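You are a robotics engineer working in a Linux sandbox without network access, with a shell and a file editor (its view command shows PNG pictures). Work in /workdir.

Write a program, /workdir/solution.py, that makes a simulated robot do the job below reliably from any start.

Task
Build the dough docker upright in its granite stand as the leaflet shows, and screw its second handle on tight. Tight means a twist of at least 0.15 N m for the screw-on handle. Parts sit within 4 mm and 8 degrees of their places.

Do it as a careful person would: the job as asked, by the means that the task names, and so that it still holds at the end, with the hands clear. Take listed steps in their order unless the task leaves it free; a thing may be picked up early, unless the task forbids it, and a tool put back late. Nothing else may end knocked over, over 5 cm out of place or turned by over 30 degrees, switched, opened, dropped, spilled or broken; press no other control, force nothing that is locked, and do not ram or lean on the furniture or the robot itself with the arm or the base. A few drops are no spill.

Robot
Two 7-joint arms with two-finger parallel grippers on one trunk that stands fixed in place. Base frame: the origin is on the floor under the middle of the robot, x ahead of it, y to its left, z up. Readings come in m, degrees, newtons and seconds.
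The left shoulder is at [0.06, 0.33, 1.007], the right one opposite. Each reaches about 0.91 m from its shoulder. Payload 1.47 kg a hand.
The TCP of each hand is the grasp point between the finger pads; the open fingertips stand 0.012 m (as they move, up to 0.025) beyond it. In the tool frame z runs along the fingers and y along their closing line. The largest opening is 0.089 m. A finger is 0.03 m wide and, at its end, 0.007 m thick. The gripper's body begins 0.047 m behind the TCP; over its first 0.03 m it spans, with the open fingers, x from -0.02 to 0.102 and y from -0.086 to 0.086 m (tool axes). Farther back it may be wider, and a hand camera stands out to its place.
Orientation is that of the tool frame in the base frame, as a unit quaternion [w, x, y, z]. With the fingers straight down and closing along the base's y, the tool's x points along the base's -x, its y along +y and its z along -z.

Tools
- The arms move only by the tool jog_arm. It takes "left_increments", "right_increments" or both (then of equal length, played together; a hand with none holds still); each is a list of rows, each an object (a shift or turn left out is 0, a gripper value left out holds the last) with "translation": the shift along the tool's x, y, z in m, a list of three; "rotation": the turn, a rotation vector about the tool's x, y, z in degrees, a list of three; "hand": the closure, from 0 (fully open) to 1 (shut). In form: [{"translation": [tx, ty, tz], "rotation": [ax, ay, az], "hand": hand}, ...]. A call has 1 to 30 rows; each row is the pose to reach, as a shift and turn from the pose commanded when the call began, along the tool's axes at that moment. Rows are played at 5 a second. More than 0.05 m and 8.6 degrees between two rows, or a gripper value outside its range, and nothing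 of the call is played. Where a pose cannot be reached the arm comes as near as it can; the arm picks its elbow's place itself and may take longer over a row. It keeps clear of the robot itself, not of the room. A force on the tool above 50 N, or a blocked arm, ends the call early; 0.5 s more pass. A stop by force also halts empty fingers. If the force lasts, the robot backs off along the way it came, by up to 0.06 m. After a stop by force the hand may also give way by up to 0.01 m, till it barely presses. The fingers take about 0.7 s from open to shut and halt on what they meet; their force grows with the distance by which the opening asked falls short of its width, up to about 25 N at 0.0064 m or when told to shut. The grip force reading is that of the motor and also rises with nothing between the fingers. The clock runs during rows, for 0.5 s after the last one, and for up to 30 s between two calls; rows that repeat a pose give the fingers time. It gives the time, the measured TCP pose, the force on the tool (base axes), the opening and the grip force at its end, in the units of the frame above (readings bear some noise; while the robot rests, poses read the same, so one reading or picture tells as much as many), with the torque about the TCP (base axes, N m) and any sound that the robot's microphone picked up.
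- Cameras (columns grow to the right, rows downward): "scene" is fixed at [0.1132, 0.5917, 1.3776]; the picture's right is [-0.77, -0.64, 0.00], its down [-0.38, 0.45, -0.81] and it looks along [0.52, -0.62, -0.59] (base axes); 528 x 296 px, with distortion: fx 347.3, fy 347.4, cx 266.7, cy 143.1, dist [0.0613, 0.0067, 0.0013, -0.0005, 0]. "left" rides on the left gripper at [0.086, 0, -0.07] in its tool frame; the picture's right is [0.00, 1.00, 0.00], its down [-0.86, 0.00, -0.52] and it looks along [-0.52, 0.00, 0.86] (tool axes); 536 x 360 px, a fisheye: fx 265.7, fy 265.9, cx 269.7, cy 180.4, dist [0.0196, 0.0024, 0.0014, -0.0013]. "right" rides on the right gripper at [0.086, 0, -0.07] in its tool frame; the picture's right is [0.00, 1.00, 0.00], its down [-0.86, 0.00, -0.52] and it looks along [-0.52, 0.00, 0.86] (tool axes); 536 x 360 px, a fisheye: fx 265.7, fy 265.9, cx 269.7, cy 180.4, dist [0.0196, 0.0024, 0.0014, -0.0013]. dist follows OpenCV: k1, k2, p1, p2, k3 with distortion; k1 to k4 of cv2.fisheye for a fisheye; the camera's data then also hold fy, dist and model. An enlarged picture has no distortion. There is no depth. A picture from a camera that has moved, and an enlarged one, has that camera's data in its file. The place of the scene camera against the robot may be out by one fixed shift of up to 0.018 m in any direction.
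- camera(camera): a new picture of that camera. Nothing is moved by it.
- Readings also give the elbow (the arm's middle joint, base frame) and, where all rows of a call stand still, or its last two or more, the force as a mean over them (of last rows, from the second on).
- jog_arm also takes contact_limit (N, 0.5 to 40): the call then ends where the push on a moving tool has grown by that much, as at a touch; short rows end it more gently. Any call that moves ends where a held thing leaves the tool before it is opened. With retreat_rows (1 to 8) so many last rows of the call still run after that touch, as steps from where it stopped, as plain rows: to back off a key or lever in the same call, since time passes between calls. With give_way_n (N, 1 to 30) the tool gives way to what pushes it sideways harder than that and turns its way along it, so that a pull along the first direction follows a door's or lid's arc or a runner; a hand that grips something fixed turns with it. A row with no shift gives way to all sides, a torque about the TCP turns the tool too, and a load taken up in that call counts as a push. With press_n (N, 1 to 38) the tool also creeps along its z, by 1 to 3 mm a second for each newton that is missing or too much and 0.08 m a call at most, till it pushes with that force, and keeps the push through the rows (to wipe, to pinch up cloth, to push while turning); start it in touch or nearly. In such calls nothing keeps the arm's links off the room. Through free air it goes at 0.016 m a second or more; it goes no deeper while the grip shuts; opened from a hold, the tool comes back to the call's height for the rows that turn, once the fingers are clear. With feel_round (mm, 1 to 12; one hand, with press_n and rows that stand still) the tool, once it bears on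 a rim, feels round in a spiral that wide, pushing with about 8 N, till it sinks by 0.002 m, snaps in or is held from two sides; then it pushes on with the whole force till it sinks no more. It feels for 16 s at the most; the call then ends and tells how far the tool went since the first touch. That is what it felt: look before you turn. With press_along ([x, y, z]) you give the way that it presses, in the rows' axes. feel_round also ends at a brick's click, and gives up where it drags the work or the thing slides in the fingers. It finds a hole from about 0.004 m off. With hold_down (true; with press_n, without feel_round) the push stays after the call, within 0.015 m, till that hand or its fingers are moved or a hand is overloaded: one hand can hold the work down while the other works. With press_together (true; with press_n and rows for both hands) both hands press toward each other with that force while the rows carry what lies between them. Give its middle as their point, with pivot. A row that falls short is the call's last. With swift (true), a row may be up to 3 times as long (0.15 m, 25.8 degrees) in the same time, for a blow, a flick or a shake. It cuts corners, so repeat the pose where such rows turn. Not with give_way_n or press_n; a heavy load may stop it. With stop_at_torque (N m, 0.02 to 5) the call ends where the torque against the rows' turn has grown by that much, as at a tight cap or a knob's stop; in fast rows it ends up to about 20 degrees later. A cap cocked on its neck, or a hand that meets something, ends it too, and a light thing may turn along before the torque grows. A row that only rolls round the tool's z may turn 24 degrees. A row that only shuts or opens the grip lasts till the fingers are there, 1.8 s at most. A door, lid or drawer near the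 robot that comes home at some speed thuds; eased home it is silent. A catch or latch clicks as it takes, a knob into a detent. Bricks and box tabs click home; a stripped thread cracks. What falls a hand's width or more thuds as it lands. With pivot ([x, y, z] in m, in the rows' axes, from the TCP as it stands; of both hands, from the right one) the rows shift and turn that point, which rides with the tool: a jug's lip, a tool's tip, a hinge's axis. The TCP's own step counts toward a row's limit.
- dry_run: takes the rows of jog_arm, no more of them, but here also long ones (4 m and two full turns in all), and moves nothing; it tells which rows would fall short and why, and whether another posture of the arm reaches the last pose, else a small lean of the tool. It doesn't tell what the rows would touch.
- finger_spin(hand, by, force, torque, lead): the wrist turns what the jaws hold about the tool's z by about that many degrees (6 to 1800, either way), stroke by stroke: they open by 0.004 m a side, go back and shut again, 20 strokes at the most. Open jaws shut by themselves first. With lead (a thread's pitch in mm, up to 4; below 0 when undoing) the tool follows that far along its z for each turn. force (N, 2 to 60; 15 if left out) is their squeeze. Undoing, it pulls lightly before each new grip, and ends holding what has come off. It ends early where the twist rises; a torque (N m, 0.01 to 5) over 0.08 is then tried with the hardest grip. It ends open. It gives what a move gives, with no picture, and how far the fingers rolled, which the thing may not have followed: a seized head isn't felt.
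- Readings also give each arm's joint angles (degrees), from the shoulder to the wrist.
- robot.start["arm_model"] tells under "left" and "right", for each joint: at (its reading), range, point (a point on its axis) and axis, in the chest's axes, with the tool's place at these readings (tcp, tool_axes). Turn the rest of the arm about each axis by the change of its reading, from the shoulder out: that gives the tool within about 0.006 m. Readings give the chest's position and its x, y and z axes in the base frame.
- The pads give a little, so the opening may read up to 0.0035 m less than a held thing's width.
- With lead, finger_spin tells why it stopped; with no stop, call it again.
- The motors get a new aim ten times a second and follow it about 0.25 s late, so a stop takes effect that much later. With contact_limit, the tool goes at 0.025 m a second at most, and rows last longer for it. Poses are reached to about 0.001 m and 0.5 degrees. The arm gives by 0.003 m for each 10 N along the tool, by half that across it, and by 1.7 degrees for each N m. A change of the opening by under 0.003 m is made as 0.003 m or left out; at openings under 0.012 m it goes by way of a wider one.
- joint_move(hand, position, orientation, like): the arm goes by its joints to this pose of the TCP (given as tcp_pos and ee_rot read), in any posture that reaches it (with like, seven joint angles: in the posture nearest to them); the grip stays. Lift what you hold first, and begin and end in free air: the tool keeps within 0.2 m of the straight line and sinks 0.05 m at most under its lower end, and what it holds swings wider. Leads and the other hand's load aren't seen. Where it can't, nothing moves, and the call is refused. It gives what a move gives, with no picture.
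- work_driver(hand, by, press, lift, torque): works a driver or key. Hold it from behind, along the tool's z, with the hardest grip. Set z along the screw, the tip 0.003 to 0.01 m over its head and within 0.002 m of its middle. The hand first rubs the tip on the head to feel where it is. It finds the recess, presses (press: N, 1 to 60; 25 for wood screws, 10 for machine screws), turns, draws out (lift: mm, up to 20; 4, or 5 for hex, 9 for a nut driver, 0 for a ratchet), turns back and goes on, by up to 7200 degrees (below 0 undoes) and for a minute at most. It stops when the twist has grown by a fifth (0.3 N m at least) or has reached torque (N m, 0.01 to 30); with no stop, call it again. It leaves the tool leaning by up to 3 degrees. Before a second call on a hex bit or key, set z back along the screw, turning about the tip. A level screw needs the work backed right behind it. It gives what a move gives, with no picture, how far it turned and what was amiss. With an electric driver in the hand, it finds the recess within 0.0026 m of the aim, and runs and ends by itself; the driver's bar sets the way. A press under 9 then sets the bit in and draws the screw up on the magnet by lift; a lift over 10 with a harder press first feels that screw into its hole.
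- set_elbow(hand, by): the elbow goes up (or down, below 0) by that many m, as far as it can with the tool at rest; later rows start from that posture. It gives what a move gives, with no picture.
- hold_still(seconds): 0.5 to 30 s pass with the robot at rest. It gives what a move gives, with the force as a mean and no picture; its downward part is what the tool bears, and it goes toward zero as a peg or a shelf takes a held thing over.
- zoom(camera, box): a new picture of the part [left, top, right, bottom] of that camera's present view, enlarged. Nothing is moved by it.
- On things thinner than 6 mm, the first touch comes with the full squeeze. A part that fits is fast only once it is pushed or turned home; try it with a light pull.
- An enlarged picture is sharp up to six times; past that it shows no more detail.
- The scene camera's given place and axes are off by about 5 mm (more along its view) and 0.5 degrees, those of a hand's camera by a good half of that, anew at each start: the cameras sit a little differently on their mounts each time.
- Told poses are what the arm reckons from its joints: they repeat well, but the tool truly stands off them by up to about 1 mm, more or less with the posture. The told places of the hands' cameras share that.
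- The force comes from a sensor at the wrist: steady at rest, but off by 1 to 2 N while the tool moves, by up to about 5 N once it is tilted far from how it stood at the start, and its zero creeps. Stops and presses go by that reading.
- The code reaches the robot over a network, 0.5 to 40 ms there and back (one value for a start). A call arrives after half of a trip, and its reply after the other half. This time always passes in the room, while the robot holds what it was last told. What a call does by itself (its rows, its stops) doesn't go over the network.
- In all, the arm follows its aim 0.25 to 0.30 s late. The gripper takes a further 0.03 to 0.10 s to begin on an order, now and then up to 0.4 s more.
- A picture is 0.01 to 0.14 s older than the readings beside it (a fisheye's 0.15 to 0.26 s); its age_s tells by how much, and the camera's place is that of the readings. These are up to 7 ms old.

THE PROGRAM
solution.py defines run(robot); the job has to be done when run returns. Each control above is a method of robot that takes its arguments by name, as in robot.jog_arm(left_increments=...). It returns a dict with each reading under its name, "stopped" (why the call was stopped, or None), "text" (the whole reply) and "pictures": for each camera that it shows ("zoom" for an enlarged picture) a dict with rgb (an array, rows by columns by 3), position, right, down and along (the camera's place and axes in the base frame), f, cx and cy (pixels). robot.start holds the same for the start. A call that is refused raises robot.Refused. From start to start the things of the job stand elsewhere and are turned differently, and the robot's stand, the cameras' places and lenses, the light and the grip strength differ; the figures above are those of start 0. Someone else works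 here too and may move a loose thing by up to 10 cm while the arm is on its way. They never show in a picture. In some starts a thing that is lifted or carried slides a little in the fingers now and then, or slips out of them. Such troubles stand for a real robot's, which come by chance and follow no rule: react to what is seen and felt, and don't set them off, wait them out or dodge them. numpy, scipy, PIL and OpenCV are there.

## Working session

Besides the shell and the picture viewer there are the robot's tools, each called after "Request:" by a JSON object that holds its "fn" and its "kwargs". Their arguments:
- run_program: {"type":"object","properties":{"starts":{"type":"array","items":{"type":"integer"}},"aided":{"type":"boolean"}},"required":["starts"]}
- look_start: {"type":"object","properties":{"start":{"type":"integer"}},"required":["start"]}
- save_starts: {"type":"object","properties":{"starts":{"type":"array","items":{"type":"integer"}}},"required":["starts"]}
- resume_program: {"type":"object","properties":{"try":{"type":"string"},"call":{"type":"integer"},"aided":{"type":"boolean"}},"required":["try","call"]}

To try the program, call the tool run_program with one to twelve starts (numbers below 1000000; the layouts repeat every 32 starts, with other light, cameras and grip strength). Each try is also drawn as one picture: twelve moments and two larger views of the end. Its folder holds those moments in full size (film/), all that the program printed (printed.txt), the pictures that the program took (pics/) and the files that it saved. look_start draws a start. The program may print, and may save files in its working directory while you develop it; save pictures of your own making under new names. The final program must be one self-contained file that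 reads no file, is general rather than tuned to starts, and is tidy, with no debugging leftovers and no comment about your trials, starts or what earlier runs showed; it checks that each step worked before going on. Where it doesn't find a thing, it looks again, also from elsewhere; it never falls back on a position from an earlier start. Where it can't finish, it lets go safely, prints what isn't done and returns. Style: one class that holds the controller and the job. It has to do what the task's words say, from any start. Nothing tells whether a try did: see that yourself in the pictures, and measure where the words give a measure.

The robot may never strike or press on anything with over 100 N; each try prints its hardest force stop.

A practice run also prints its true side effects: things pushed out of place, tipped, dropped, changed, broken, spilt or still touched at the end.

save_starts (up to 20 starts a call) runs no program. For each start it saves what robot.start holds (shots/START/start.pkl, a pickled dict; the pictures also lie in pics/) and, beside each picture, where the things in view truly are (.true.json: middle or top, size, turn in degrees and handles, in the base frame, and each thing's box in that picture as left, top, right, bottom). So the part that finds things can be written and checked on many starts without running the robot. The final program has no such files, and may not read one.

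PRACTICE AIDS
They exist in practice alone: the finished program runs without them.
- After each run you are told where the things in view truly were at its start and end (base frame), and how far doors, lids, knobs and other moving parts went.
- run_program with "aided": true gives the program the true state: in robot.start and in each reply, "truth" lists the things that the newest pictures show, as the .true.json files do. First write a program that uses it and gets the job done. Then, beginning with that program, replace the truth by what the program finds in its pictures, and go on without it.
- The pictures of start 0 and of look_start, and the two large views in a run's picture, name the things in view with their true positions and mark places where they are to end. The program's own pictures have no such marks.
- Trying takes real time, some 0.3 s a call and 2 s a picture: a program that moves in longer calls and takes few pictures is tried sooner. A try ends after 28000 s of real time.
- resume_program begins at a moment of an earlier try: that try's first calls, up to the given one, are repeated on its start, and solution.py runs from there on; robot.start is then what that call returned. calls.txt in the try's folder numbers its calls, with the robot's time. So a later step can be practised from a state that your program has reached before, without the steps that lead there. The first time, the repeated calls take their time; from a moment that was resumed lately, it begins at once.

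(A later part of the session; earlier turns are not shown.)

Request:
{"fn": "run_program", "kwargs": {"starts": [3,9,10,11,14,15], "aided": true}}

```text
start 3: the program ran to its end; ended at 198 s after 124 calls; force stops 0; side effects: none; picture: runs/019_start3/film.png
truly, at the start (base frame, m): granite stand middle [0.705, -0.113, 0.761], turned -120.0 degrees; docker axle middle [0.893, -0.352, 0.845], turned 176.0 degrees; spiked wheel middle [0.525, 0.153, 0.751], turned -76.0 degrees; red spacer middle [0.552, -0.465, 0.752], turned 117.0 degrees; spiked wheel middle [0.621, 0.307, 0.752], turned -131.0 degrees; red spacer middle [0.538, -0.403, 0.752], turned 33.0 degrees; spiked wheel middle [0.525, 0.333, 0.751], turned -50.0 degrees; red spacer middle [0.678, -0.541, 0.752], turned -117.0 degrees; spiked wheel middle [0.702, 0.097, 0.752], turned -79.0 degrees; red spacer middle [0.689, -0.279, 0.75], turned -70.0 degrees; spiked wheel middle [0.733, 0.198, 0.752], turned 13.0 degrees; red spacer middle [0.641, -0.371, 0.752], turned 83.0 degrees; spiked wheel middle [0.747, 0.312, 0.752], turned 3.0 degrees; red spacer middle [0.634, -0.468, 0.752], turned -169.0 degrees; spiked wheel middle [0.828, 0.17, 0.752], turned -165.0 degrees; steel collar middle [0.545, -0.55, 0.751], turned -173.0 degrees
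truly, at the end (base frame, m): granite stand middle [0.705, -0.113, 0.761], turned -120.0 degrees; docker axle middle [0.572, -0.016, 0.845], turned -66.0 degrees; spiked wheel middle [0.525, 0.153, 0.751], turned -76.0 degrees; red spacer middle [0.552, -0.465, 0.752], turned 117.0 degrees; spiked wheel middle [0.621, 0.307, 0.752], turned -131.0 degrees; red spacer middle [0.538, -0.403, 0.752], turned 33.0 degrees; spiked wheel middle [0.525, 0.333, 0.751], turned -50.0 degrees; red spacer middle [0.678, -0.541, 0.752], turned -117.0 degrees; spiked wheel middle [0.702, 0.097, 0.752], turned -79.0 degrees; red spacer middle [0.689, -0.279, 0.75], turned -70.0 degrees; spiked wheel middle [0.733, 0.198, 0.752], turned 13.0 degrees; red spacer middle [0.641, -0.371, 0.752], turned 83.0 degrees; spiked wheel middle [0.747, 0.312, 0.752], turned 3.0 degrees; red spacer middle [0.634, -0.468, 0.752], turned -169.0 degrees; spiked wheel middle [0.828, 0.17, 0.752], turned -165.0 degrees; steel collar middle [0.545, -0.55, 0.751], turned -173.0 degrees
47 axle: it didn't go in
53 axle: it didn't go in
59 axle: it didn't go in
65 axle: it didn't go in
71 axle: it didn't go in
77 axle: it didn't go in
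83 axle: it didn't go in
109 axle: it didn't go in
115 axle: it didn't go in
115 Not done (gave up on the axle). Still to go on: axle, spiked wheel, red spacer, spiked wheel, red spacer, spiked wheel, red spacer, spiked wheel, red spacer, spiked wheel, red spacer, spiked wheel, red spacer, spiked wheel, steel collar, screw-on handle.
115 Not done: the screw-on handle isn't screwed down tight.

start 9: the program ran to its end; ended at 1251 s after 749 calls; force stops 0; side effects: none; picture: runs/019_start9/film.png
truly, at the start (base frame, m): granite stand middle [0.688, 0.095, 0.761], turned 144.0 degrees; docker axle middle [0.801, -0.009, 0.758], turned -85.0 degrees; spiked wheel middle [0.596, 0.249, 0.752], turned -180.0 degrees; red spacer middle [0.584, -0.215, 0.752], turned 56.0 degrees; spiked wheel middle [0.528, 0.354, 0.752], turned 92.0 degrees; red spacer middle [0.736, -0.313, 0.752], turned -27.0 degrees; spiked wheel middle [0.55, 0.462, 0.752], turned 129.0 degrees; red spacer middle [0.586, -0.292, 0.752], turned 160.0 degrees; spiked wheel middle [0.708, 0.275, 0.752], turned -97.0 degrees; red spacer middle [0.523, -0.207, 0.75], turned 57.0 degrees; spiked wheel middle [0.673, 0.351, 0.752], turned -93.0 degrees; red spacer middle [0.649, -0.323, 0.752], turned -113.0 degrees; spiked wheel middle [0.706, 0.47, 0.752], turned 177.0 degrees; red spacer middle [0.727, -0.255, 0.752], turned 43.0 degrees; spiked wheel middle [0.786, 0.445, 0.752], turned -141.0 degrees; steel collar middle [0.688, -0.4, 0.751], turned -100.0 degrees
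truly, at the end (base frame, m): granite stand middle [0.688, 0.095, 0.761], turned 144.0 degrees; docker axle middle [0.689, 0.095, 0.853], turned -36.0 degrees; spiked wheel middle [0.689, 0.095, 0.845], turned -122.0 degrees; red spacer middle [0.689, 0.095, 0.854], turned 94.0 degrees; spiked wheel middle [0.688, 0.095, 0.881], turned 148.0 degrees; red spacer middle [0.689, 0.095, 0.872], turned 25.0 degrees; spiked wheel middle [0.688, 0.096, 0.916], turned 25.0 degrees; red spacer middle [0.689, 0.095, 0.925], turned 123.0 degrees; spiked wheel middle [0.689, 0.095, 0.827], turned -152.0 degrees; red spacer middle [0.688, 0.096, 0.836], turned 178.0 degrees; spiked wheel middle [0.689, 0.095, 0.863], turned -64.0 degrees; red spacer middle [0.689, 0.096, 0.907], turned -140.0 degrees; spiked wheel middle [0.688, 0.096, 0.899], turned 175.0 degrees; red spacer middle [0.689, 0.095, 0.89], turned 17.0 degrees; spiked wheel middle [0.689, 0.095, 0.934], turned 175.0 degrees; steel collar middle [0.689, 0.095, 0.943], turned -18.0 degrees
47 axle: it didn't go in
53 axle: it didn't go in
59 axle: it didn't go in
65 axle: it didn't go in
71 axle: it didn't go in
77 axle: it didn't go in
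83 axle: it didn't go in
187 red spacer: it isn't where it was seen
315 red spacer: it can't be lined up with its place
460 screw-on handle: no hand can take it where it lies
485 screw-on handle: no hand can take it where it lies
509 screw-on handle: no hand can take it where it lies
533 screw-on handle: it isn't where it was seen
568 screw-on handle: the fingers didn't close on it
597 screw-on handle: no hand can take it where it lies
621 screw-on handle: it isn't where it was seen
645 screw-on handle: it isn't where it was seen
672 screw-on handle: no hand can take it where it lies
700 screw-on handle: it isn't where it was seen
724 screw-on handle: it isn't where it was seen
748 screw-on handle: it isn't where it was seen
748 Not done (gave up on the screw-on handle). Still to go on: screw-on handle.
748 Not done: the screw-on handle isn't screwed down tight.

start 10: the program ran to its end; ended at 900 s after 538 calls; force stops 0; side effects: none; picture: runs/019_start10/film.png
truly, at the start (base frame, m): granite stand middle [0.607, -0.047, 0.761], turned 30.0 degrees; docker axle middle [0.687, -0.521, 0.82], turned 90.0 degrees; spiked wheel middle [0.485, 0.244, 0.752], turned -91.0 degrees; red spacer middle [0.587, -0.453, 0.75], turned 160.0 degrees; spiked wheel middle [0.432, 0.332, 0.752], turned 60.0 degrees; red spacer middle [0.552, -0.182, 0.751], turned 132.0 degrees; spiked wheel middle [0.556, 0.417, 0.752], turned 125.0 degrees; red spacer middle [0.437, -0.399, 0.752], turned 119.0 degrees; spiked wheel middle [0.609, 0.24, 0.752], turned -149.0 degrees; red spacer middle [0.509, -0.403, 0.752], turned -173.0 degrees; spiked wheel middle [0.6, 0.327, 0.752], turned -110.0 degrees; red spacer middle [0.636, -0.245, 0.752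], turned -12.0 degrees; spiked wheel middle [0.651, 0.417, 0.752], turned -82.0 degrees; red spacer middle [0.624, -0.349, 0.752], turned -132.0 degrees; spiked wheel middle [0.698, 0.329, 0.752], turned 64.0 degrees; steel collar middle [0.433, -0.335, 0.752], turned -169.0 degrees
truly, at the end (base frame, m): granite stand middle [0.607, -0.047, 0.761], turned 30.0 degrees; docker axle middle [0.607, -0.047, 0.853], turned -64.0 degrees; spiked wheel middle [0.608, -0.047, 0.881], turned 144.0 degrees; red spacer middle [0.607, -0.047, 0.925], turned -147.0 degrees; spiked wheel middle [0.607, -0.047, 0.934], turned -3.0 degrees; red spacer middle [0.607, -0.047, 0.89], turned 56.0 degrees; spiked wheel middle [0.607, -0.047, 0.916], turned -5.0 degrees; red spacer middle [0.608, -0.047, 0.907], turned 68.0 degrees; spiked wheel middle [0.607, -0.047, 0.827], turned -94.0 degrees; red spacer middle [0.607, -0.047, 0.854], turned -57.0 degrees; spiked wheel middle [0.607, -0.047, 0.899], turned -94.0 degrees; red spacer middle [0.608, -0.047, 0.872], turned -49.0 degrees; spiked wheel middle [0.607, -0.047, 0.863], turned -93.0 degrees; red spacer middle [0.607, -0.047, 0.836], turned -53.0 degrees; spiked wheel middle [0.607, -0.048, 0.845], turned 55.0 degrees; steel collar middle [0.607, -0.047, 0.943], turned -50.0 degrees
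47 axle: it didn't go in
53 axle: it didn't go in
59 axle: it didn't go in
65 axle: it didn't go in

start 11: the program ran to its end; ended at 910 s after 544 calls; force stops 0; side effects: none; picture: runs/019_start11/film.png
truly, at the start (base frame, m): granite stand middle [0.725, 0.032, 0.761], turned 93.0 degrees; docker axle middle [0.751, -0.313, 0.853], turned 77.0 degrees; spiked wheel middle [0.493, 0.242, 0.752], turned 89.0 degrees; red spacer middle [0.487, -0.447, 0.752], turned 48.0 degrees; spiked wheel middle [0.527, 0.331, 0.752], turned -90.0 degrees; red spacer middle [0.65, -0.239, 0.752], turned -108.0 degrees; spiked wheel middle [0.552, 0.417, 0.752], turned 57.0 degrees; red spacer middle [0.486, -0.217, 0.752], turned 80.0 degrees; spiked wheel middle [0.651, 0.193, 0.75], turned 153.0 degrees; red spacer middle [0.686, -0.18, 0.751], turned 5.0 degrees; spiked wheel middle [0.682, 0.329, 0.752], turned -91.0 degrees; red spacer middle [0.516, -0.361, 0.752], turned 111.0 degrees; spiked wheel middle [0.639, 0.444, 0.752], turned 93.0 degrees; red spacer middle [0.595, -0.233, 0.752], turned -169.0 degrees; spiked wheel middle [0.766, 0.389, 0.752], turned -24.0 degrees; steel collar middle [0.678, -0.303, 0.752], turned -17.0 degrees
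truly, at the end (base frame, m): granite stand middle [0.725, 0.032, 0.761], turned 93.0 degrees; docker axle middle [0.725, 0.032, 0.853], turned 90.0 degrees; spiked wheel middle [0.725, 0.032, 0.845], turned 5.0 degrees; red spacer middle [0.725, 0.032, 0.925], turned -153.0 degrees; spiked wheel middle [0.725, 0.032, 0.881], turned 179.0 degrees; red spacer middle [0.725, 0.032, 0.89], turned -142.0 degrees; spiked wheel middle [0.725, 0.032, 0.934], turned -29.0 degrees; red spacer middle [0.725, 0.032, 0.854], turned 95.0 degrees; spiked wheel middle [0.725, 0.032, 0.916], turned -179.0 degrees; red spacer middle [0.726, 0.032, 0.872], turned -9.0 degrees; spiked wheel middle [0.725, 0.032, 0.827], turned -60.0 degrees; red spacer middle [0.725, 0.032, 0.836], turned 77.0 degrees; spiked wheel middle [0.725, 0.032, 0.863], turned 121.0 degrees; red spacer middle [0.725, 0.032, 0.907], turned 145.0 degrees; spiked wheel middle [0.725, 0.032, 0.899], turned -28.0 degrees; steel collar middle [0.725, 0.032, 0.943], turned -37.0 degrees

start 14: the program ran to its end; ended at 202 s after 123 calls; force stops 0; side effects: none; picture: runs/019_start14/film.png
truly, at the start (base frame, m): granite stand middle [0.644, -0.179, 0.761], turned -125.0 degrees; docker axle middle [0.793, -0.575, 0.853], turned 81.0 degrees; spiked wheel middle [0.53, 0.057, 0.752], turned -88.0 degrees; red spacer middle [0.545, -0.325, 0.749], turned 40.0 degrees; spiked wheel middle [0.544, 0.146, 0.752], turned -142.0 degrees; red spacer middle [0.539, -0.403, 0.752], turned -154.0 degrees; spiked wheel middle [0.48, 0.249, 0.752], turned 68.0 degrees; red spacer middle [0.643, -0.452, 0.752], turned -128.0 degrees; spiked wheel middle [0.631, 0.043, 0.752], turned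 -31.0 degrees; red spacer middle [0.478, -0.543, 0.752], turned -25.0 degrees; spiked wheel middle [0.681, 0.139, 0.752], turned 137.0 degrees; red spacer middle [0.68, -0.598, 0.751], turned -7.0 degrees; spiked wheel middle [0.65, 0.236, 0.752], turned -154.0 degrees; red spacer middle [0.574, -0.475, 0.752], turned -66.0 degrees; spiked wheel middle [0.781, 0.17, 0.752], turned 142.0 degrees; steel collar middle [0.562, -0.593, 0.752], turned 137.0 degrees
truly, at the end (base frame, m): granite stand middle [0.644, -0.179, 0.761], turned -125.0 degrees; docker axle middle [0.524, -0.064, 0.845], turned -60.0 degrees; spiked wheel middle [0.53, 0.057, 0.752], turned -88.0 degrees; red spacer middle [0.545, -0.325, 0.749], turned 40.0 degrees; spiked wheel middle [0.544, 0.146, 0.752], turned -142.0 degrees; red spacer middle [0.539, -0.403, 0.752], turned -154.0 degrees; spiked wheel middle [0.48, 0.249, 0.752], turned 68.0 degrees; red spacer middle [0.643, -0.452, 0.752], turned -128.0 degrees; spiked wheel middle [0.631, 0.043, 0.752], turned -31.0 degrees; red spacer middle [0.478, -0.543, 0.752], turned -25.0 degrees; spiked wheel middle [0.681, 0.139, 0.752], turned 137.0 degrees; red spacer middle [0.68, -0.598, 0.751], turned -7.0 degrees; spiked wheel middle [0.65, 0.236, 0.752], turned -154.0 degrees; red spacer middle [0.574, -0.475, 0.752], turned -66.0 degrees; spiked wheel middle [0.781, 0.17, 0.752], turned 142.0 degrees; steel collar middle [0.562, -0.593, 0.752], turned 137.0 degrees
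46 axle: it didn't go in
52 axle: it didn't go in
58 axle: it didn't go in
64 axle: it didn't go in
70 axle: it didn't go in
76 axle: it didn't go in
82 axle: it didn't go in
108 axle: it didn't go in
114 axle: it didn't go in
114 Not done (gave up on the axle). Still to go on: axle, spiked wheel, red spacer, spiked wheel, red spacer, spiked wheel, red spacer, spiked wheel, red spacer, spiked wheel, red spacer, spiked wheel, red spacer, spiked wheel, steel collar, screw-on handle.
114 Not done: the screw-on handle isn't screwed down tight.

start 15: the program ran to its end; ended at 430 s after 264 calls; force stops 0; side effects: none; picture: runs/019_start15/film.png
truly, at the start (base frame, m): granite stand middle [0.729, 0.024, 0.761], turned -1.0 degrees; docker axle middle [0.82, -0.31, 0.845], turned -102.0 degrees; spiked wheel middle [0.527, 0.203, 0.752], turned 90.0 degrees; red spacer middle [0.582, -0.326, 0.752], turned -76.0 degrees; spiked wheel middle [0.49, 0.309, 0.752], turned -14.0 degrees; red spacer middle [0.473, -0.255, 0.75], turned -107.0 degrees; spiked wheel middle [0.567, 0.397, 0.752], turned -86.0 degrees; red spacer middle [0.529, -0.428, 0.752], turned -73.0 degrees; spiked wheel middle [0.644, 0.177, 0.75], turned -119.0 degrees; red spacer middle [0.486, -0.202, 0.752], turned -1.0 degrees; spiked wheel middle [0.703, 0.309, 0.752], turned -5.0 degrees; red spacer middle [0.694, -0.264, 0.752], turned 151.0 degrees; spiked wheel middle [0.688, 0.42, 0.752], turned -21.0 degrees; red spacer middle [0.691, -0.349, 0.752], turned 119.0 degrees; spiked wheel middle [0.727, 0.197, 0.752], turned 9.0 degrees; steel collar middle [0.627, -0.394, 0.752], turned -120.0 degrees
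truly, at the end (base frame, m): granite stand middle [0.729, 0.024, 0.761], turned -1.0 degrees; docker axle middle [0.729, 0.025, 0.853], turned -91.0 degrees; spiked wheel middle [0.729, 0.025, 0.827], turned 31.0 degrees; red spacer middle [0.582, -0.326, 0.752], turned -76.0 degrees; spiked wheel middle [0.49, 0.309, 0.752], turned -14.0 degrees; red spacer middle [0.729, 0.025, 0.836], turned 17.0 degrees; spiked wheel middle [0.73, 0.025, 0.854], turned -177.0 degrees; red spacer middle [0.529, -0.428, 0.752], turned -73.0 degrees; spiked wheel middle [0.644, 0.177, 0.75], turned -119.0 degrees; red spacer middle [0.486, -0.202, 0.752], turned -1.0 degrees; spiked wheel middle [0.729, 0.025, 0.845], turned -56.0 degrees; red spacer middle [0.694, -0.264, 0.752], turned 151.0 degrees; spiked wheel middle [0.56, 0.004, 0.744], turned 0.0 degrees; red spacer middle [0.691, -0.349, 0.752], turned 119.0 degrees; spiked wheel middle [0.727, 0.197, 0.752], turned 9.0 degrees; steel collar middle [0.627, -0.394, 0.752], turned -120.0 degrees
125 spiked wheel: it isn't in its place
160 spiked wheel: it can't be lined up with its place
164 spiked wheel: it can't be lined up with its place
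207 spiked wheel: it can't be lined up with its place
224 spiked wheel: it isn't in its place
256 Not done (gave up on the spiked wheel). Still to go on: spiked wheel, red spacer, spiked wheel, red spacer, spiked wheel, red spacer, spiked wheel, red spacer, spiked wheel, red spacer, spiked wheel, steel collar, screw-on handle.
256 Not done: the screw-on handle isn't screwed down tight.
```

```bash
cd /workdir; for d in runs/019_*; do echo $d $(head -1 $d/clock.txt) $(tail -1 $d/clock.txt) $(grep "turn_down" $d/log.txt | wc -l) $(grep "turn_down" $d/log.txt | tail -2 | cut -c15-26); done
```

```text
runs/019_start10 1 1798198640.0 1.0 538 1798200465.0 900.0 24 twist 0.27 c twist 0.83 c
runs/019_start11 1 1798198590.0 1.2 544 1798200611.5 910.4 23 twist 0.10 c twist 0.35 c
runs/019_start14 1 1798198589.1 1.0 123 1798198942.1 202.1 0
runs/019_start15 1 1798198589.7 0.8 264 1798199350.9 430.1 0
runs/019_start3 1 1798198639.3 1.0 124 1798198972.0 198.0 0
runs/019_start9 1 1798198588.8 1.0 749 1798200640.4 1251.2 0
```

```bash
cd /workdir && for s in 3 14; do echo == $s; awk '/^3[0-9] |^4[0-9] |^5[0-4] /{p=1} /^55 /{exit} p' runs/019_start$s/log.txt | grep -v "hold_still\|scene_in\|zoom" | cut -c1-230; done
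```

```text
== 3
30 joint_move l {'like': [-6.61, -26.33, -0.0, 121.57, 1.83, 69.87, -7.04]} t 51.2 [0.4605, 0.3698, 1.1203] q [-6, -26, 0, 121, 2, 70, -7] w 0.0888 F [-0.1, 0.1, -0.1] Tz 0.01 
31 joint_move r {'like': [-11.93, 31.41, -0.0, 86.06, 59.02, 36.65, -83.17]} t 54.1 [0.7927, -0.409, 0.9893] q [-13, 32, 2, 86, 58, 36, -83] w 0.0888 F [-2.6, -0.8, 3.8] Tz -0.05 
    best_fit axle [ 0.8937 -0.3502  0.8443] sup 0.71 tilt 0.3 hd 86.1 ERR [ 0.7  1.8 -0.7] T0 Y176.0
    settled axle [ 0.8936 -0.3504  0.8452] sup 0.60 tilt 0.0 hd 89.1 ERR [0.6 1.6 0.2] T0 Y176.0
  > plan_pick axle w 0.01 right cost 0.50 tilt 35 at [0.     0.0051 0.1922] cpu 5.0
34 joint_move r {'like': [-1.52, 44.09, 0.0, 65.36, 0.65, 35.56, -1.06]} t 63.8 [0.8541, -0.3499, 0.982] q [-2, 44, 0, 66, 0, 35, -1] w 0.0888 F [-1.6, -1.0, 1.0] Tz 0.1 
    best_fit axle [ 0.8934 -0.3513  0.8434] sup 0.60 tilt 0.4 hd 96.3 ERR [ 0.4  0.7 -1.6] T0 Y176.0
    settled axle [ 0.8938 -0.3509  0.8452] sup 0.50 tilt 0.0 hd 96.3 ERR [0.8 1.1 0.2] T0 Y176.0
37 jog_arm r {'n': 1, 'hand': 0.59} t 67.9 [0.8543, -0.3496, 0.9814] q [-2, 44, 0, 66, 0, 35, -1] w 0.0356 F [-1.4, -0.7, 1.4] Tz 0.08 
38 jog_arm r {'n': 2} t 69.7 [0.8723, -0.3526, 0.9573] q [-6, 51, 5, 58, 2, 36, -11] w 0.0356 F [-1.6, -0.5, 1.4] Tz 0.04 
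39 jog_arm r {'contact_limit': 5, 'n': 8} t 72.6 [0.8884, -0.3517, 0.932] q [-5, 58, 5, 50, 2, 38, -11] w 0.0356 F [-1.6, -0.3, 1.3] Tz 0.02 
40 jog_arm r {'n': 1, 'hand': 1.0} t 73.7 [0.8884, -0.3516, 0.9322] q [-5, 58, 5, 50, 2, 38, -11] w 0.0096 F [-1.4, -0.4, 1.6] Tz 0.04 
41 jog_arm r {'n': 2} t 74.6 [0.8768, -0.3532, 0.9895] q [-5, 52, 5, 50, 2, 43, -11] w 0.0096 F [-1.4, -0.6, -0.5] Tz 0.04 
  > plan_delivery final True cost 0.13 place [ 0.7049 -0.1116  0.748 ] q [  8.  17.   0. 101.  39.  46. -76.] cpu 0.1
42 joint_move r {'like': [-15.01, 11.83, 0.0, 90.47, 0.0, 62.7, 0.0]} t 78.1 [0.6404, -0.4851, 1.0671] q [-12, 12, -3, 90, 1, 62, 0] w 0.0096 F [-0.5, -0.4, -1.2] Tz 0.02 
43 joint_move r {'like': [7.81, 17.32, 0.0, 100.82, 39.18, 45.94, -76.23]} t 80.3 [0.6742, -0.1651, 0.9859] q [7, 18, 1, 100, 39, 46, -76] w 0.0096 F [-1.1, -0.1, 1.9] Tz -0.05 
    in_fingers axle [ 0.677  -0.1601  0.8984] sup 0.65 tilt 0.6 hd 151.1 ERR [-0.   0.9  0.4] T1 Y-131.0
    level_fit granite stand [ 0.7044 -0.1123  0.761 ] sup 0.80 tilt 0.0 hd 60.3 ERR [-0.6  0.7  0. ] T0 Y-120.0
46 jog_arm r {'n': 2} t 83.2 [0.7017, -0.1162, 0.9858] q [11, 24, 2, 92, 35, 45, -69] w 0.0096 F [-1.3, -0.1, 1.5] Tz -0.09 
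47 jog_arm r {'contact_limit': 4, 'n': 13} t 85.0 [0.7023, -0.1166, 0.9706] q [10, 25, 3, 93, 36, 43, -70] w 0.0096 F [-0.5, 0.0, 3.7] Tz -0.05 STOP stopped in row 6 (right hand): the force on the tool changed by as much as was as
PRINT axle: it didn't go in
48 jog_arm r {'n': 2} t 85.9 [0.7015, -0.116, 1.0305] q [11, 22, 1, 87, 32, 50, -64] w 0.0096 F [-1.2, 0.0, 1.4] Tz -0.1 
  > plan_delivery final True cost 0.13 place [ 0.7044 -0.1123  0.748 ] q [  8.  17.   0. 101.  38.  46. -75.] cpu 0.1
49 joint_move r {'like': [8.1, 17.17, 0.0, 100.97, 38.31, 45.54, -75.03]} t 88.3 [0.6733, -0.1646, 0.9864] q [6, 17, 2, 101, 38, 45, -75] w 0.0096 F [-0.9, -0.2, 2.2] Tz -0.06 
    in_fingers axle [ 0.6754 -0.1606  0.9007] sup 0.64 tilt 0.4 hd 150.7 ERR [-0.6  0.4  1.7] T0 Y-131.0
    level_fit granite stand [ 0.7043 -0.1121  0.761 ] sup 0.80 tilt 0.0 hd 60.3 ERR [-0.7  0.9  0. ] T0 Y-120.0
52 jog_arm r {'n': 2} t 90.5 [0.7031, -0.1145, 0.9837] q [10, 25, 3, 92, 34, 44, -68] w 0.0096 F [-1.2, -0.6, 2.1] Tz -0.07 
53 jog_arm r {'contact_limit': 4, 'n': 13} t 92.2 [0.703, -0.1142, 0.9706] q [10, 25, 3, 93, 35, 42, -69] w 0.0096 F [-0.8, 0.0, 3.4] Tz -0.06 STOP stopped in row 6 (right hand): the force on the tool changed by as much as was ask
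PRINT axle: it didn't go in
54 jog_arm r {'n': 2} t 93.1 [0.7026, -0.1149, 1.0302] q [10, 23, 2, 87, 32, 50, -64] w 0.0096 F [-1.0, -0.2, 1.9] Tz -0.06 
  > plan_delivery final True cost 0.13 place [ 0.7043 -0.1121  0.748 ] q [  8.  17.   0. 101.  39.  45. -76.] cpu 0.1
== 14
30 joint_move l {'like': [-6.64, -26.41, -0.0, 121.59, 1.83, 69.92, -7.04]} t 52.6 [0.4601, 0.3692, 1.1198] q [-6, -26, 0, 122, 2, 70, -7] w 0.0888 F [0.5, -0.9, 0.0] Tz 0.03 
31 joint_move r {'like': [-2.49, 26.56, 0.0, 91.16, -59.69, 48.46, 93.88]} t 56.0 [0.7352, -0.476, 0.9922] q [-2, 26, -1, 91, -59, 48, 94] w 0.0888 F [-0.1, 0.4, -0.1] Tz 0.05 
    best_fit axle [ 0.7937 -0.5756  0.8504] sup 0.70 tilt 0.1 hd 82.1 ERR [ 0.7 -0.6 -2.6] T0 Y81.0
    settled axle [ 0.7932 -0.5748  0.8532] sup 0.64 tilt 0.0 hd 82.0 ERR [0.2 0.2 0.2] T0 Y81.0
  > plan_pick axle w 0.01 right cost 0.14 tilt 25 at [0.001  0.0036 0.193 ] cpu 4.3
34 joint_move r {'like': [-17.76, 37.61, 0.0, 68.36, -2.92, 49.15, 6.67]} t 66.3 [0.7667, -0.5631, 0.9959] q [-18, 38, 0, 68, -3, 49, 7] w 0.0888 F [0.0, 0.2, -0.4] Tz 0.01 
    best_fit axle [ 0.7935 -0.5746  0.8531] sup 0.59 tilt 0.1 hd 117.1 ERR [0.5 0.4 0.1] T0 Y81.0
    settled axle [ 0.7934 -0.5746  0.8532] sup 0.59 tilt 0.0 hd 119.8 ERR [0.4 0.4 0.2] T0 Y81.0
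37 jog_arm r {'n': 1, 'hand': 0.59} t 69.2 [0.7667, -0.5631, 0.9958] q [-18, 38, 0, 68, -3, 49, 7] w 0.0356 F [-0.1, 0.2, -0.1] Tz 0.01 
38 jog_arm r {'n': 6} t 71.0 [0.7772, -0.5791, 0.9684] q [-31, 48, 15, 55, 4, 58, -39] w 0.0356 F [-0.3, -0.2, 0.1] Tz 0.02 
39 jog_arm r {'contact_limit': 5, 'n': 8} t 73.2 [0.79, -0.5758, 0.9413] q [-30, 52, 15, 52, 4, 56, -39] w 0.0356 F [-0.2, 0.2, -0.2] Tz 0.0 
40 jog_arm r {'n': 1, 'hand': 1.0} t 74.4 [0.7901, -0.5757, 0.941] q [-30, 52, 15, 52, 4, 56, -39] w 0.01 F [-0.3, 0.0, -0.3] Tz 0.01 
41 jog_arm r {'n': 2} t 75.4 [0.7812, -0.5775, 1.0005] q [-30, 50, 15, 46, 4, 64, -38] w 0.01 F [-0.1, -0.1, -1.4] Tz 0.01 
  > plan_delivery final True cost 0.08 place [ 0.6446 -0.1773  0.748 ] q [  9.   3.  -0. 118.  20.  39. -44.] cpu 0.1
42 joint_move r {'like': [9.23, 2.72, -0.0, 118.22, 19.9, 38.85, -43.68]} t 79.0 [0.607, -0.2075, 0.9876] q [6, 3, 3, 118, 19, 39, -43] w 0.01 F [-0.3, -0.3, -1.2] Tz 0.0 
    in_fingers axle [ 0.6086 -0.2059  0.8996] sup 0.52 tilt 0.9 hd 143.6 ERR [-1.4  0.1  0.6] T0 Y104.0
    level_fit granite stand [ 0.6435 -0.1781  0.761 ] sup 0.80 tilt 0.0 hd 54.5 ERR [-0.5  0.9 -0. ] T0 Y-125.0
45 jog_arm r {'n': 2} t 81.3 [0.6422, -0.1811, 0.9871] q [7, 10, 4, 110, 19, 39, -42] w 0.01 F [0.1, 0.0, -1.3] Tz 0.01 
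46 jog_arm r {'contact_limit': 4, 'n': 13} t 83.0 [0.6416, -0.1814, 0.9735] q [7, 10, 4, 111, 19, 37, -43] w 0.01 F [0.0, 0.4, -1.2] Tz -0.02 STOP stopped in row 6 (right hand): the force on the tool changed by as much as was aske
PRINT axle: it didn't go in
47 jog_arm r {'n': 3} t 84.2 [0.6416, -0.1811, 1.0342] q [7, 8, 4, 105, 17, 46, -39] w 0.01 F [-0.4, 0.2, -1.5] Tz -0.03 
  > plan_delivery final True cost 0.08 place [ 0.6435 -0.1781  0.748 ] q [  9.   3.  -0. 118.  22.  39. -46.] cpu 0.1
48 joint_move r {'like': [8.72, 2.61, -0.0, 118.42, 21.67, 38.86, -46.33]} t 86.5 [0.6071, -0.2102, 0.9876] q [6, 3, 3, 118, 21, 39, -46] w 0.01 F [-0.2, 0.0, -1.7] Tz -0.01 
    in_fingers axle [ 0.6084 -0.2079  0.8991] sup 0.48 tilt 0.6 hd 144.5 ERR [-1.6  0.1  0.1] T0 Y104.0
    level_fit granite stand [ 0.6434 -0.1782  0.761 ] sup 0.80 tilt 0.0 hd 54.5 ERR [-0.6  0.8  0. ] T0 Y-125.0
51 jog_arm r {'n': 2} t 89.5 [0.6425, -0.1813, 0.9879] q [7, 10, 4, 110, 20, 39, -43] w 0.01 F [-0.4, 0.2, -1.5] Tz -0.02 
52 jog_arm r {'contact_limit': 4, 'n': 13} t 91.2 [0.6428, -0.1809, 0.975] q [7, 10, 5, 111, 21, 37, -44] w 0.01 F [0.1, 0.5, 0.1] Tz -0.03 STOP stopped in row 6 (right hand): the force on the tool changed by as much as was asked;
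PRINT axle: it didn't go in
53 jog_arm r {'n': 2} t 93.0 [0.6429, -0.1796, 1.0345] q [7, 8, 4, 105, 18, 46, -40] w 0.01 F [-0.3, 0.0, -1.3] Tz -0.01 
  > plan_delivery final True cost 0.09 place [ 0.6434 -0.1782  0.748 ] q [  9.   2.  -0. 119.  23.  38. -47.] cpu 0.1
54 joint_move r {'like': [8.64, 2.4, -0.0, 118.84, 22.6, 38.34, -47.25]} t 95.3 [0.6071, -0.2104, 0.987] q [5, 2, 4, 119, 23, 38, -47] w 0.01 F [-0.4, 0.2, -1.8] Tz -0.03 
```

```bash
cd /workdir && for s in 3 9 10 11 14 15; do echo == $s; grep "in_fingers axle\|level_fit granite\|contact_limit': 4,\|plan_pick axle" runs/019_start$s/log.txt | head -14 | cut -c1-190; done
```

```text
== 3
  > plan_pick axle w 0.01 right cost 0.50 tilt 35 at [0.     0.0051 0.1922] cpu 5.0
    in_fingers axle [ 0.677  -0.1601  0.8984] sup 0.65 tilt 0.6 hd 151.1 ERR [-0.   0.9  0.4] T1 Y-131.0
    level_fit granite stand [ 0.7044 -0.1123  0.761 ] sup 0.80 tilt 0.0 hd 60.3 ERR [-0.6  0.7  0. ] T0 Y-120.0
47 jog_arm r {'contact_limit': 4, 'n': 13} t 85.0 [0.7023, -0.1166, 0.9706] q [10, 25, 3, 93, 36, 43, -70] w 0.0096 F [-0.5, 0.0, 3.7] Tz -0.05 STOP stopped in row 6 (right hand): the force 
    in_fingers axle [ 0.6754 -0.1606  0.9007] sup 0.64 tilt 0.4 hd 150.7 ERR [-0.6  0.4  1.7] T0 Y-131.0
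    level_fit granite stand [ 0.7043 -0.1121  0.761 ] sup 0.80 tilt 0.0 hd 60.3 ERR [-0.7  0.9  0. ] T0 Y-120.0
53 jog_arm r {'contact_limit': 4, 'n': 13} t 92.2 [0.703, -0.1142, 0.9706] q [10, 25, 3, 93, 35, 42, -69] w 0.0096 F [-0.8, 0.0, 3.4] Tz -0.06 STOP stopped in row 6 (right hand): the force o
    in_fingers axle [ 0.6751 -0.1622  0.8987] sup 0.68 tilt 1.2 hd 150.5 ERR [ 0.1 -0.2  1.7] T1 Y-131.0
    level_fit granite stand [ 0.7048 -0.1127  0.761 ] sup 0.80 tilt 0.0 hd 60.3 ERR [-0.2  0.3  0. ] T0 Y-120.0
59 jog_arm r {'contact_limit': 4, 'n': 13} t 99.0 [0.7014, -0.1168, 0.9707] q [9, 24, 5, 95, 37, 41, -71] w 0.0096 F [-1.0, -0.1, 3.3] Tz -0.07 STOP stopped in row 6 (right hand): the force 
    in_fingers axle [ 0.6728 -0.1659  0.8932] sup 0.60 tilt 0.4 hd 150.2 ERR [-0.2 -0.9  0.2] T1 Y-132.0
    level_fit granite stand [ 0.7051 -0.1128  0.761 ] sup 0.76 tilt 0.0 hd 60.0 ERR [0.1 0.2 0. ] T0 Y-120.0
65 jog_arm r {'contact_limit': 4, 'n': 13} t 106.9 [0.703, -0.1125, 0.9746] q [11, 24, 3, 94, 38, 41, -71] w 0.0096 F [-0.8, 0.1, 3.5] Tz -0.07 STOP stopped in row 7 (right hand): the force 
    in_fingers axle [ 0.6733 -0.1641  0.8992] sup 0.68 tilt 1.0 hd 149.9 ERR [-0.7 -1.1  0.2] T2 Y-132.0
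== 9
  > plan_pick axle w 0.01 right cost 2.85 tilt 85 at [-0.014   0.014   0.1067] cpu 2.5
    in_fingers axle [ 0.7184 -0.0851  0.8953] sup 0.60 tilt 0.7 hd 144.3 ERR [ 0.4 -1.1 -1.7] T2 Y-56.0
    level_fit granite stand [0.6886 0.0953 0.761 ] sup 0.59 tilt 0.0 hd 54.5 ERR [0.6 0.3 0. ] T0 Y144.0
47 jog_arm r {'contact_limit': 4, 'n': 13} t 82.9 [0.6919, 0.0761, 0.8906] q [11, 70, 9, 51, 80, 80, -120] w 0.0101 F [0.0, -0.2, 0.1] Tz 0.17 STOP stopped in row 6 (right hand): the force o
    in_fingers axle [ 0.7195 -0.083   0.8994] sup 0.60 tilt 0.1 hd 144.5 ERR [ 0.5 -1.  -1.6] T1 Y-55.0
    level_fit granite stand [0.689  0.0956 0.761 ] sup 0.57 tilt 0.0 hd 54.5 ERR [1.  0.6 0. ] T0 Y144.0
53 jog_arm r {'contact_limit': 4, 'n': 13} t 91.3 [0.6921, 0.0781, 0.8909] q [11, 70, 9, 50, 80, 80, -119] w 0.0101 F [-0.1, 0.1, 0.2] Tz 0.13 STOP stopped in row 6 (right hand): the force o
    in_fingers axle [ 0.7202 -0.0829  0.8993] sup 0.59 tilt 0.0 hd 144.5 ERR [ 0.2 -0.9 -1.7] T1 Y-55.0
    level_fit granite stand [0.6891 0.0957 0.761 ] sup 0.57 tilt 0.0 hd 54.6 ERR [1.1 0.7 0. ] T0 Y144.0
59 jog_arm r {'contact_limit': 4, 'n': 13} t 99.8 [0.6929, 0.0748, 0.8894] q [10, 70, 9, 50, 79, 80, -119] w 0.0101 F [-0.3, -0.4, 0.2] Tz 0.17 STOP stopped in row 6 (right hand): the force 
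    in_fingers axle [ 0.72   -0.0815  0.8993] sup 0.60 tilt 0.0 hd 144.5 ERR [-0.  -1.5 -1.7] T1 Y-55.0
    level_fit granite stand [0.6888 0.0953 0.761 ] sup 0.59 tilt 0.0 hd 54.5 ERR [0.8 0.3 0. ] T0 Y144.0
65 jog_arm r {'contact_limit': 4, 'n': 13} t 109.7 [0.6905, 0.0765, 0.8909] q [11, 70, 9, 51, 80, 80, -120] w 0.0101 F [0.0, 0.1, 0.2] Tz 0.16 STOP stopped in row 6 (right hand): the force o
    in_fingers axle [ 0.7198 -0.0834  0.899 ] sup 0.60 tilt 0.1 hd 144.3 ERR [ 0.8 -1.4 -1. ] T1 Y-55.0
== 10
  > plan_pick axle w 0.01 right cost 2.44 tilt 85 at [-0.0085  0.0023  0.1058] cpu 4.8
    in_fingers axle [ 0.6529 -0.2243  0.8991] sup 0.59 tilt 1.2 hd 119.9 ERR [ 0.9 -0.3  0.1] T2 Y-59.0
    level_fit granite stand [ 0.6063 -0.0478  0.761 ] sup 0.61 tilt 0.0 hd 29.3 ERR [-0.7 -0.8  0. ] T0 Y30.0
47 jog_arm r {'contact_limit': 4, 'n': 13} t 90.5 [0.6075, -0.055, 0.8845] q [-1, 51, 6, 85, 74, 91, -136] w 0.0097 F [-1.7, -0.1, -5.8] Tz -0.23 STOP stopped in row 6 (right hand): the forc
    in_fingers axle [ 0.6498 -0.2222  0.8995] sup 0.61 tilt 0.1 hd 119.2 ERR [0.8 0.8 0.5] T1 Y-60.0
    level_fit granite stand [ 0.6064 -0.0479  0.761 ] sup 0.60 tilt 0.0 hd 29.1 ERR [-0.6 -0.9 -0. ] T0 Y30.0
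53 jog_arm r {'contact_limit': 4, 'n': 13} t 99.3 [0.6078, -0.0535, 0.8852] q [0, 51, 5, 85, 75, 91, -135] w 0.0097 F [-0.8, 0.1, -5.3] Tz -0.15 STOP stopped in row 7 (right hand): the force
    in_fingers axle [ 0.6503 -0.2216  0.8988] sup 0.62 tilt 0.2 hd 119.0 ERR [0.3 0.4 0.8] T1 Y-61.0
    level_fit granite stand [ 0.6062 -0.0477  0.761 ] sup 0.61 tilt 0.0 hd 29.2 ERR [-0.8 -0.7 -0. ] T0 Y30.0
59 jog_arm r {'contact_limit': 4, 'n': 13} t 107.7 [0.608, -0.0562, 0.8839] q [0, 51, 5, 85, 75, 91, -136] w 0.0097 F [-1.3, 0.8, -6.4] Tz -0.26 STOP stopped in row 7 (right hand): the force
    in_fingers axle [ 0.6504 -0.2221  0.899 ] sup 0.63 tilt 0.2 hd 119.0 ERR [ 0.4  0.9 -0. ] T1 Y-60.0
    level_fit granite stand [ 0.6063 -0.0474  0.761 ] sup 0.60 tilt 0.0 hd 29.3 ERR [-0.7 -0.4 -0. ] T0 Y30.0
65 jog_arm r {'contact_limit': 4, 'n': 13} t 116.7 [0.6063, -0.0546, 0.8851] q [0, 50, 5, 85, 75, 91, -136] w 0.0097 F [-0.8, 0.6, -5.7] Tz -0.2 STOP stopped in row 6 (right hand): the force
    in_fingers axle [ 0.651  -0.2216  0.8996] sup 0.63 tilt 0.1 hd 119.0 ERR [-0.   1.4  0.6] T0 Y-60.0
== 11
  > plan_pick axle w 0.01 right cost 0.08 tilt 25 at [-0.001   0.0036  0.193 ] cpu 5.2
    in_fingers axle [0.6827 0.0174 0.8991] sup 0.68 tilt 0.3 hd 95.9 ERR [-0.3 -0.6  0.1] T0 Y94.0
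    level_fit granite stand [0.7252 0.031  0.761 ] sup 0.84 tilt 0.0 hd 3.3 ERR [ 0.2 -1.   0. ] T0 Y93.0
46 jog_arm r {'contact_limit': 4, 'n': 13} t 82.8 [0.7224, 0.0303, 0.9411] q [30, 42, -1, 70, -8, 44, 19] w 0.01 F [-0.1, 0.1, 0.1] Tz 0.01 STOP stopped in row 13 (right hand): the force on 
67 jog_arm l {'contact_limit': 4, 'n': 19} t 116.9 [0.7236, 0.0319, 0.9252] q [25, 44, 0, 65, -5, 57, 16] w 0.0545 F [-0.2, -0.1, 0.1] Tz 0.0 
89 jog_arm r {'contact_limit': 4, 'n': 19} t 152.8 [0.7229, 0.0302, 0.929] q [29, 46, -2, 63, 4, 50, -7] w 0.0296 F [0.1, -0.1, -0.1] Tz 0.0 
111 jog_arm l {'contact_limit': 4, 'n': 19} t 185.2 [0.7238, 0.0314, 0.9248] q [25, 44, 0, 65, -4, 56, 16] w 0.0545 F [-0.2, 0.1, 0.0] Tz -0.02 
135 jog_arm l {'contact_limit': 4, 'n': 18} t 223.2 [0.7237, 0.0324, 0.9284] q [24, 43, 1, 66, 0, 55, -3] w 0.0296 F [-0.3, -0.2, 0.3] Tz 0.0 
156 jog_arm l {'contact_limit': 4, 'n': 19} t 251.2 [0.7232, 0.0317, 0.9253] q [26, 44, -1, 65, -4, 57, 16] w 0.0545 F [-0.4, -0.1, 0.0] Tz -0.01 
177 jog_arm r {'contact_limit': 4, 'n': 19} t 280.5 [0.7232, 0.0289, 0.9281] q [27, 46, 1, 64, 3, 50, -7] w 0.03 F [-0.1, -0.2, -0.1] Tz 0.01 
199 jog_arm l {'contact_limit': 4, 'n': 19} t 311.9 [0.7238, 0.0324, 0.9246] q [25, 44, 0, 65, -5, 56, 16] w 0.0545 F [-0.3, -0.3, 0.4] Tz -0.01 
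221 jog_arm r {'contact_limit': 4, 'n': 19} t 345.1 [0.7233, 0.0303, 0.9292] q [28, 46, 0, 64, 2, 49, -6] w 0.0296 F [0.0, 0.1, -0.1] Tz -0.01 
243 jog_arm l {'contact_limit': 4, 'n': 19} t 379.8 [0.7238, 0.0319, 0.925] q [25, 44, 1, 65, -5, 56, 16] w 0.0545 F [-0.3, 0.1, 0.4] Tz -0.02 
265 jog_arm r {'contact_limit': 4, 'n': 17} t 414.7 [0.7238, 0.0306, 0.9368] q [28, 46, 0, 62, 2, 51, -6] w 0.0296 F [0.1, -0.1, -0.1] Tz 0.01 
== 14
  > plan_pick axle w 0.01 right cost 0.14 tilt 25 at [0.001  0.0036 0.193 ] cpu 4.3
    in_fingers axle [ 0.6086 -0.2059  0.8996] sup 0.52 tilt 0.9 hd 143.6 ERR [-1.4  0.1  0.6] T0 Y104.0
    level_fit granite stand [ 0.6435 -0.1781  0.761 ] sup 0.80 tilt 0.0 hd 54.5 ERR [-0.5  0.9 -0. ] T0 Y-125.0
46 jog_arm r {'contact_limit': 4, 'n': 13} t 83.0 [0.6416, -0.1814, 0.9735] q [7, 10, 4, 111, 19, 37, -43] w 0.01 F [0.0, 0.4, -1.2] Tz -0.02 STOP stopped in row 6 (right hand): the force on
    in_fingers axle [ 0.6084 -0.2079  0.8991] sup 0.48 tilt 0.6 hd 144.5 ERR [-1.6  0.1  0.1] T0 Y104.0
    level_fit granite stand [ 0.6434 -0.1782  0.761 ] sup 0.80 tilt 0.0 hd 54.5 ERR [-0.6  0.8  0. ] T0 Y-125.0
52 jog_arm r {'contact_limit': 4, 'n': 13} t 91.2 [0.6428, -0.1809, 0.975] q [7, 10, 5, 111, 21, 37, -44] w 0.01 F [0.1, 0.5, 0.1] Tz -0.03 STOP stopped in row 6 (right hand): the force on t
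    in_fingers axle [ 0.6092 -0.2068  0.8988] sup 0.46 tilt 0.1 hd 144.3 ERR [-1.8  0.2 -0.2] T1 Y104.0
    level_fit granite stand [ 0.6433 -0.1781  0.761 ] sup 0.81 tilt 0.0 hd 54.6 ERR [-0.7  0.9 -0. ] T0 Y-125.0
58 jog_arm r {'contact_limit': 4, 'n': 13} t 100.1 [0.6407, -0.1829, 0.9733] q [7, 10, 5, 112, 21, 36, -44] w 0.01 F [0.6, 0.1, 0.0] Tz -0.01 STOP stopped in row 6 (right hand): the force on
    in_fingers axle [ 0.6093 -0.2075  0.899 ] sup 0.48 tilt 0.1 hd 144.6 ERR [-1.7  0.5 -0. ] T1 Y105.0
    level_fit granite stand [ 0.6436 -0.1778  0.761 ] sup 0.81 tilt 0.0 hd 54.5 ERR [-0.4  1.2  0. ] T0 Y-125.0
64 jog_arm r {'contact_limit': 4, 'n': 13} t 108.1 [0.6417, -0.179, 0.9752] q [7, 10, 5, 112, 21, 37, -44] w 0.01 F [0.2, 0.0, 0.2] Tz -0.01 STOP stopped in row 6 (right hand): the force on 
    in_fingers axle [ 0.6098 -0.2072  0.8991] sup 0.53 tilt 0.1 hd 145.4 ERR [-1.2 -0.2 -0.9] T1 Y105.0
== 15
  > plan_pick axle w 0.01 right cost 0.10 tilt 25 at [-0.0036 -0.001   0.193 ] cpu 5.2
    in_fingers axle [0.6849 0.0121 0.8985] sup 0.58 tilt 0.3 hd -1.6 ERR [-0.1 -1.9 -0.5] T0 Y-92.0
    level_fit granite stand [0.7289 0.0229 0.761 ] sup 0.85 tilt 0.0 hd -0.9 ERR [-0.1 -1.1  0. ] T0 Y-1.0
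47 jog_arm r {'contact_limit': 4, 'n': 13} t 86.4 [0.7269, 0.0218, 0.9414] q [28, 42, 1, 69, -9, 44, 19] w 0.0101 F [-0.2, -0.3, 0.2] Tz 0.01 STOP stopped in row 13 (right hand): the force o
68 jog_arm l {'contact_limit': 4, 'n': 19} t 120.5 [0.7287, 0.0258, 0.9243] q [25, 46, 1, 62, -3, 57, 10] w 0.0543 F [0.0, -0.4, -0.3] Tz 0.02 
92 jog_arm l {'contact_limit': 4, 'n': 19} t 157.5 [0.7264, 0.0256, 0.9259] q [23, 44, 1, 66, 1, 54, -8] w 0.0297 F [-0.1, -0.3, -0.3] Tz 0.02 
114 jog_arm l {'contact_limit': 4, 'n': 19} t 186.5 [0.7281, 0.0247, 0.9236] q [25, 46, 0, 63, -3, 56, 10] w 0.0543 F [0.0, -0.5, 0.2] Tz 0.03 
213 jog_arm l {'contact_limit': 4, 'n': 19} t 343.4 [0.7286, 0.0244, 0.9254] q [25, 46, 1, 62, -4, 57, 11] w 0.0543 F [-0.3, -0.2, 0.0] Tz 0.02 
```

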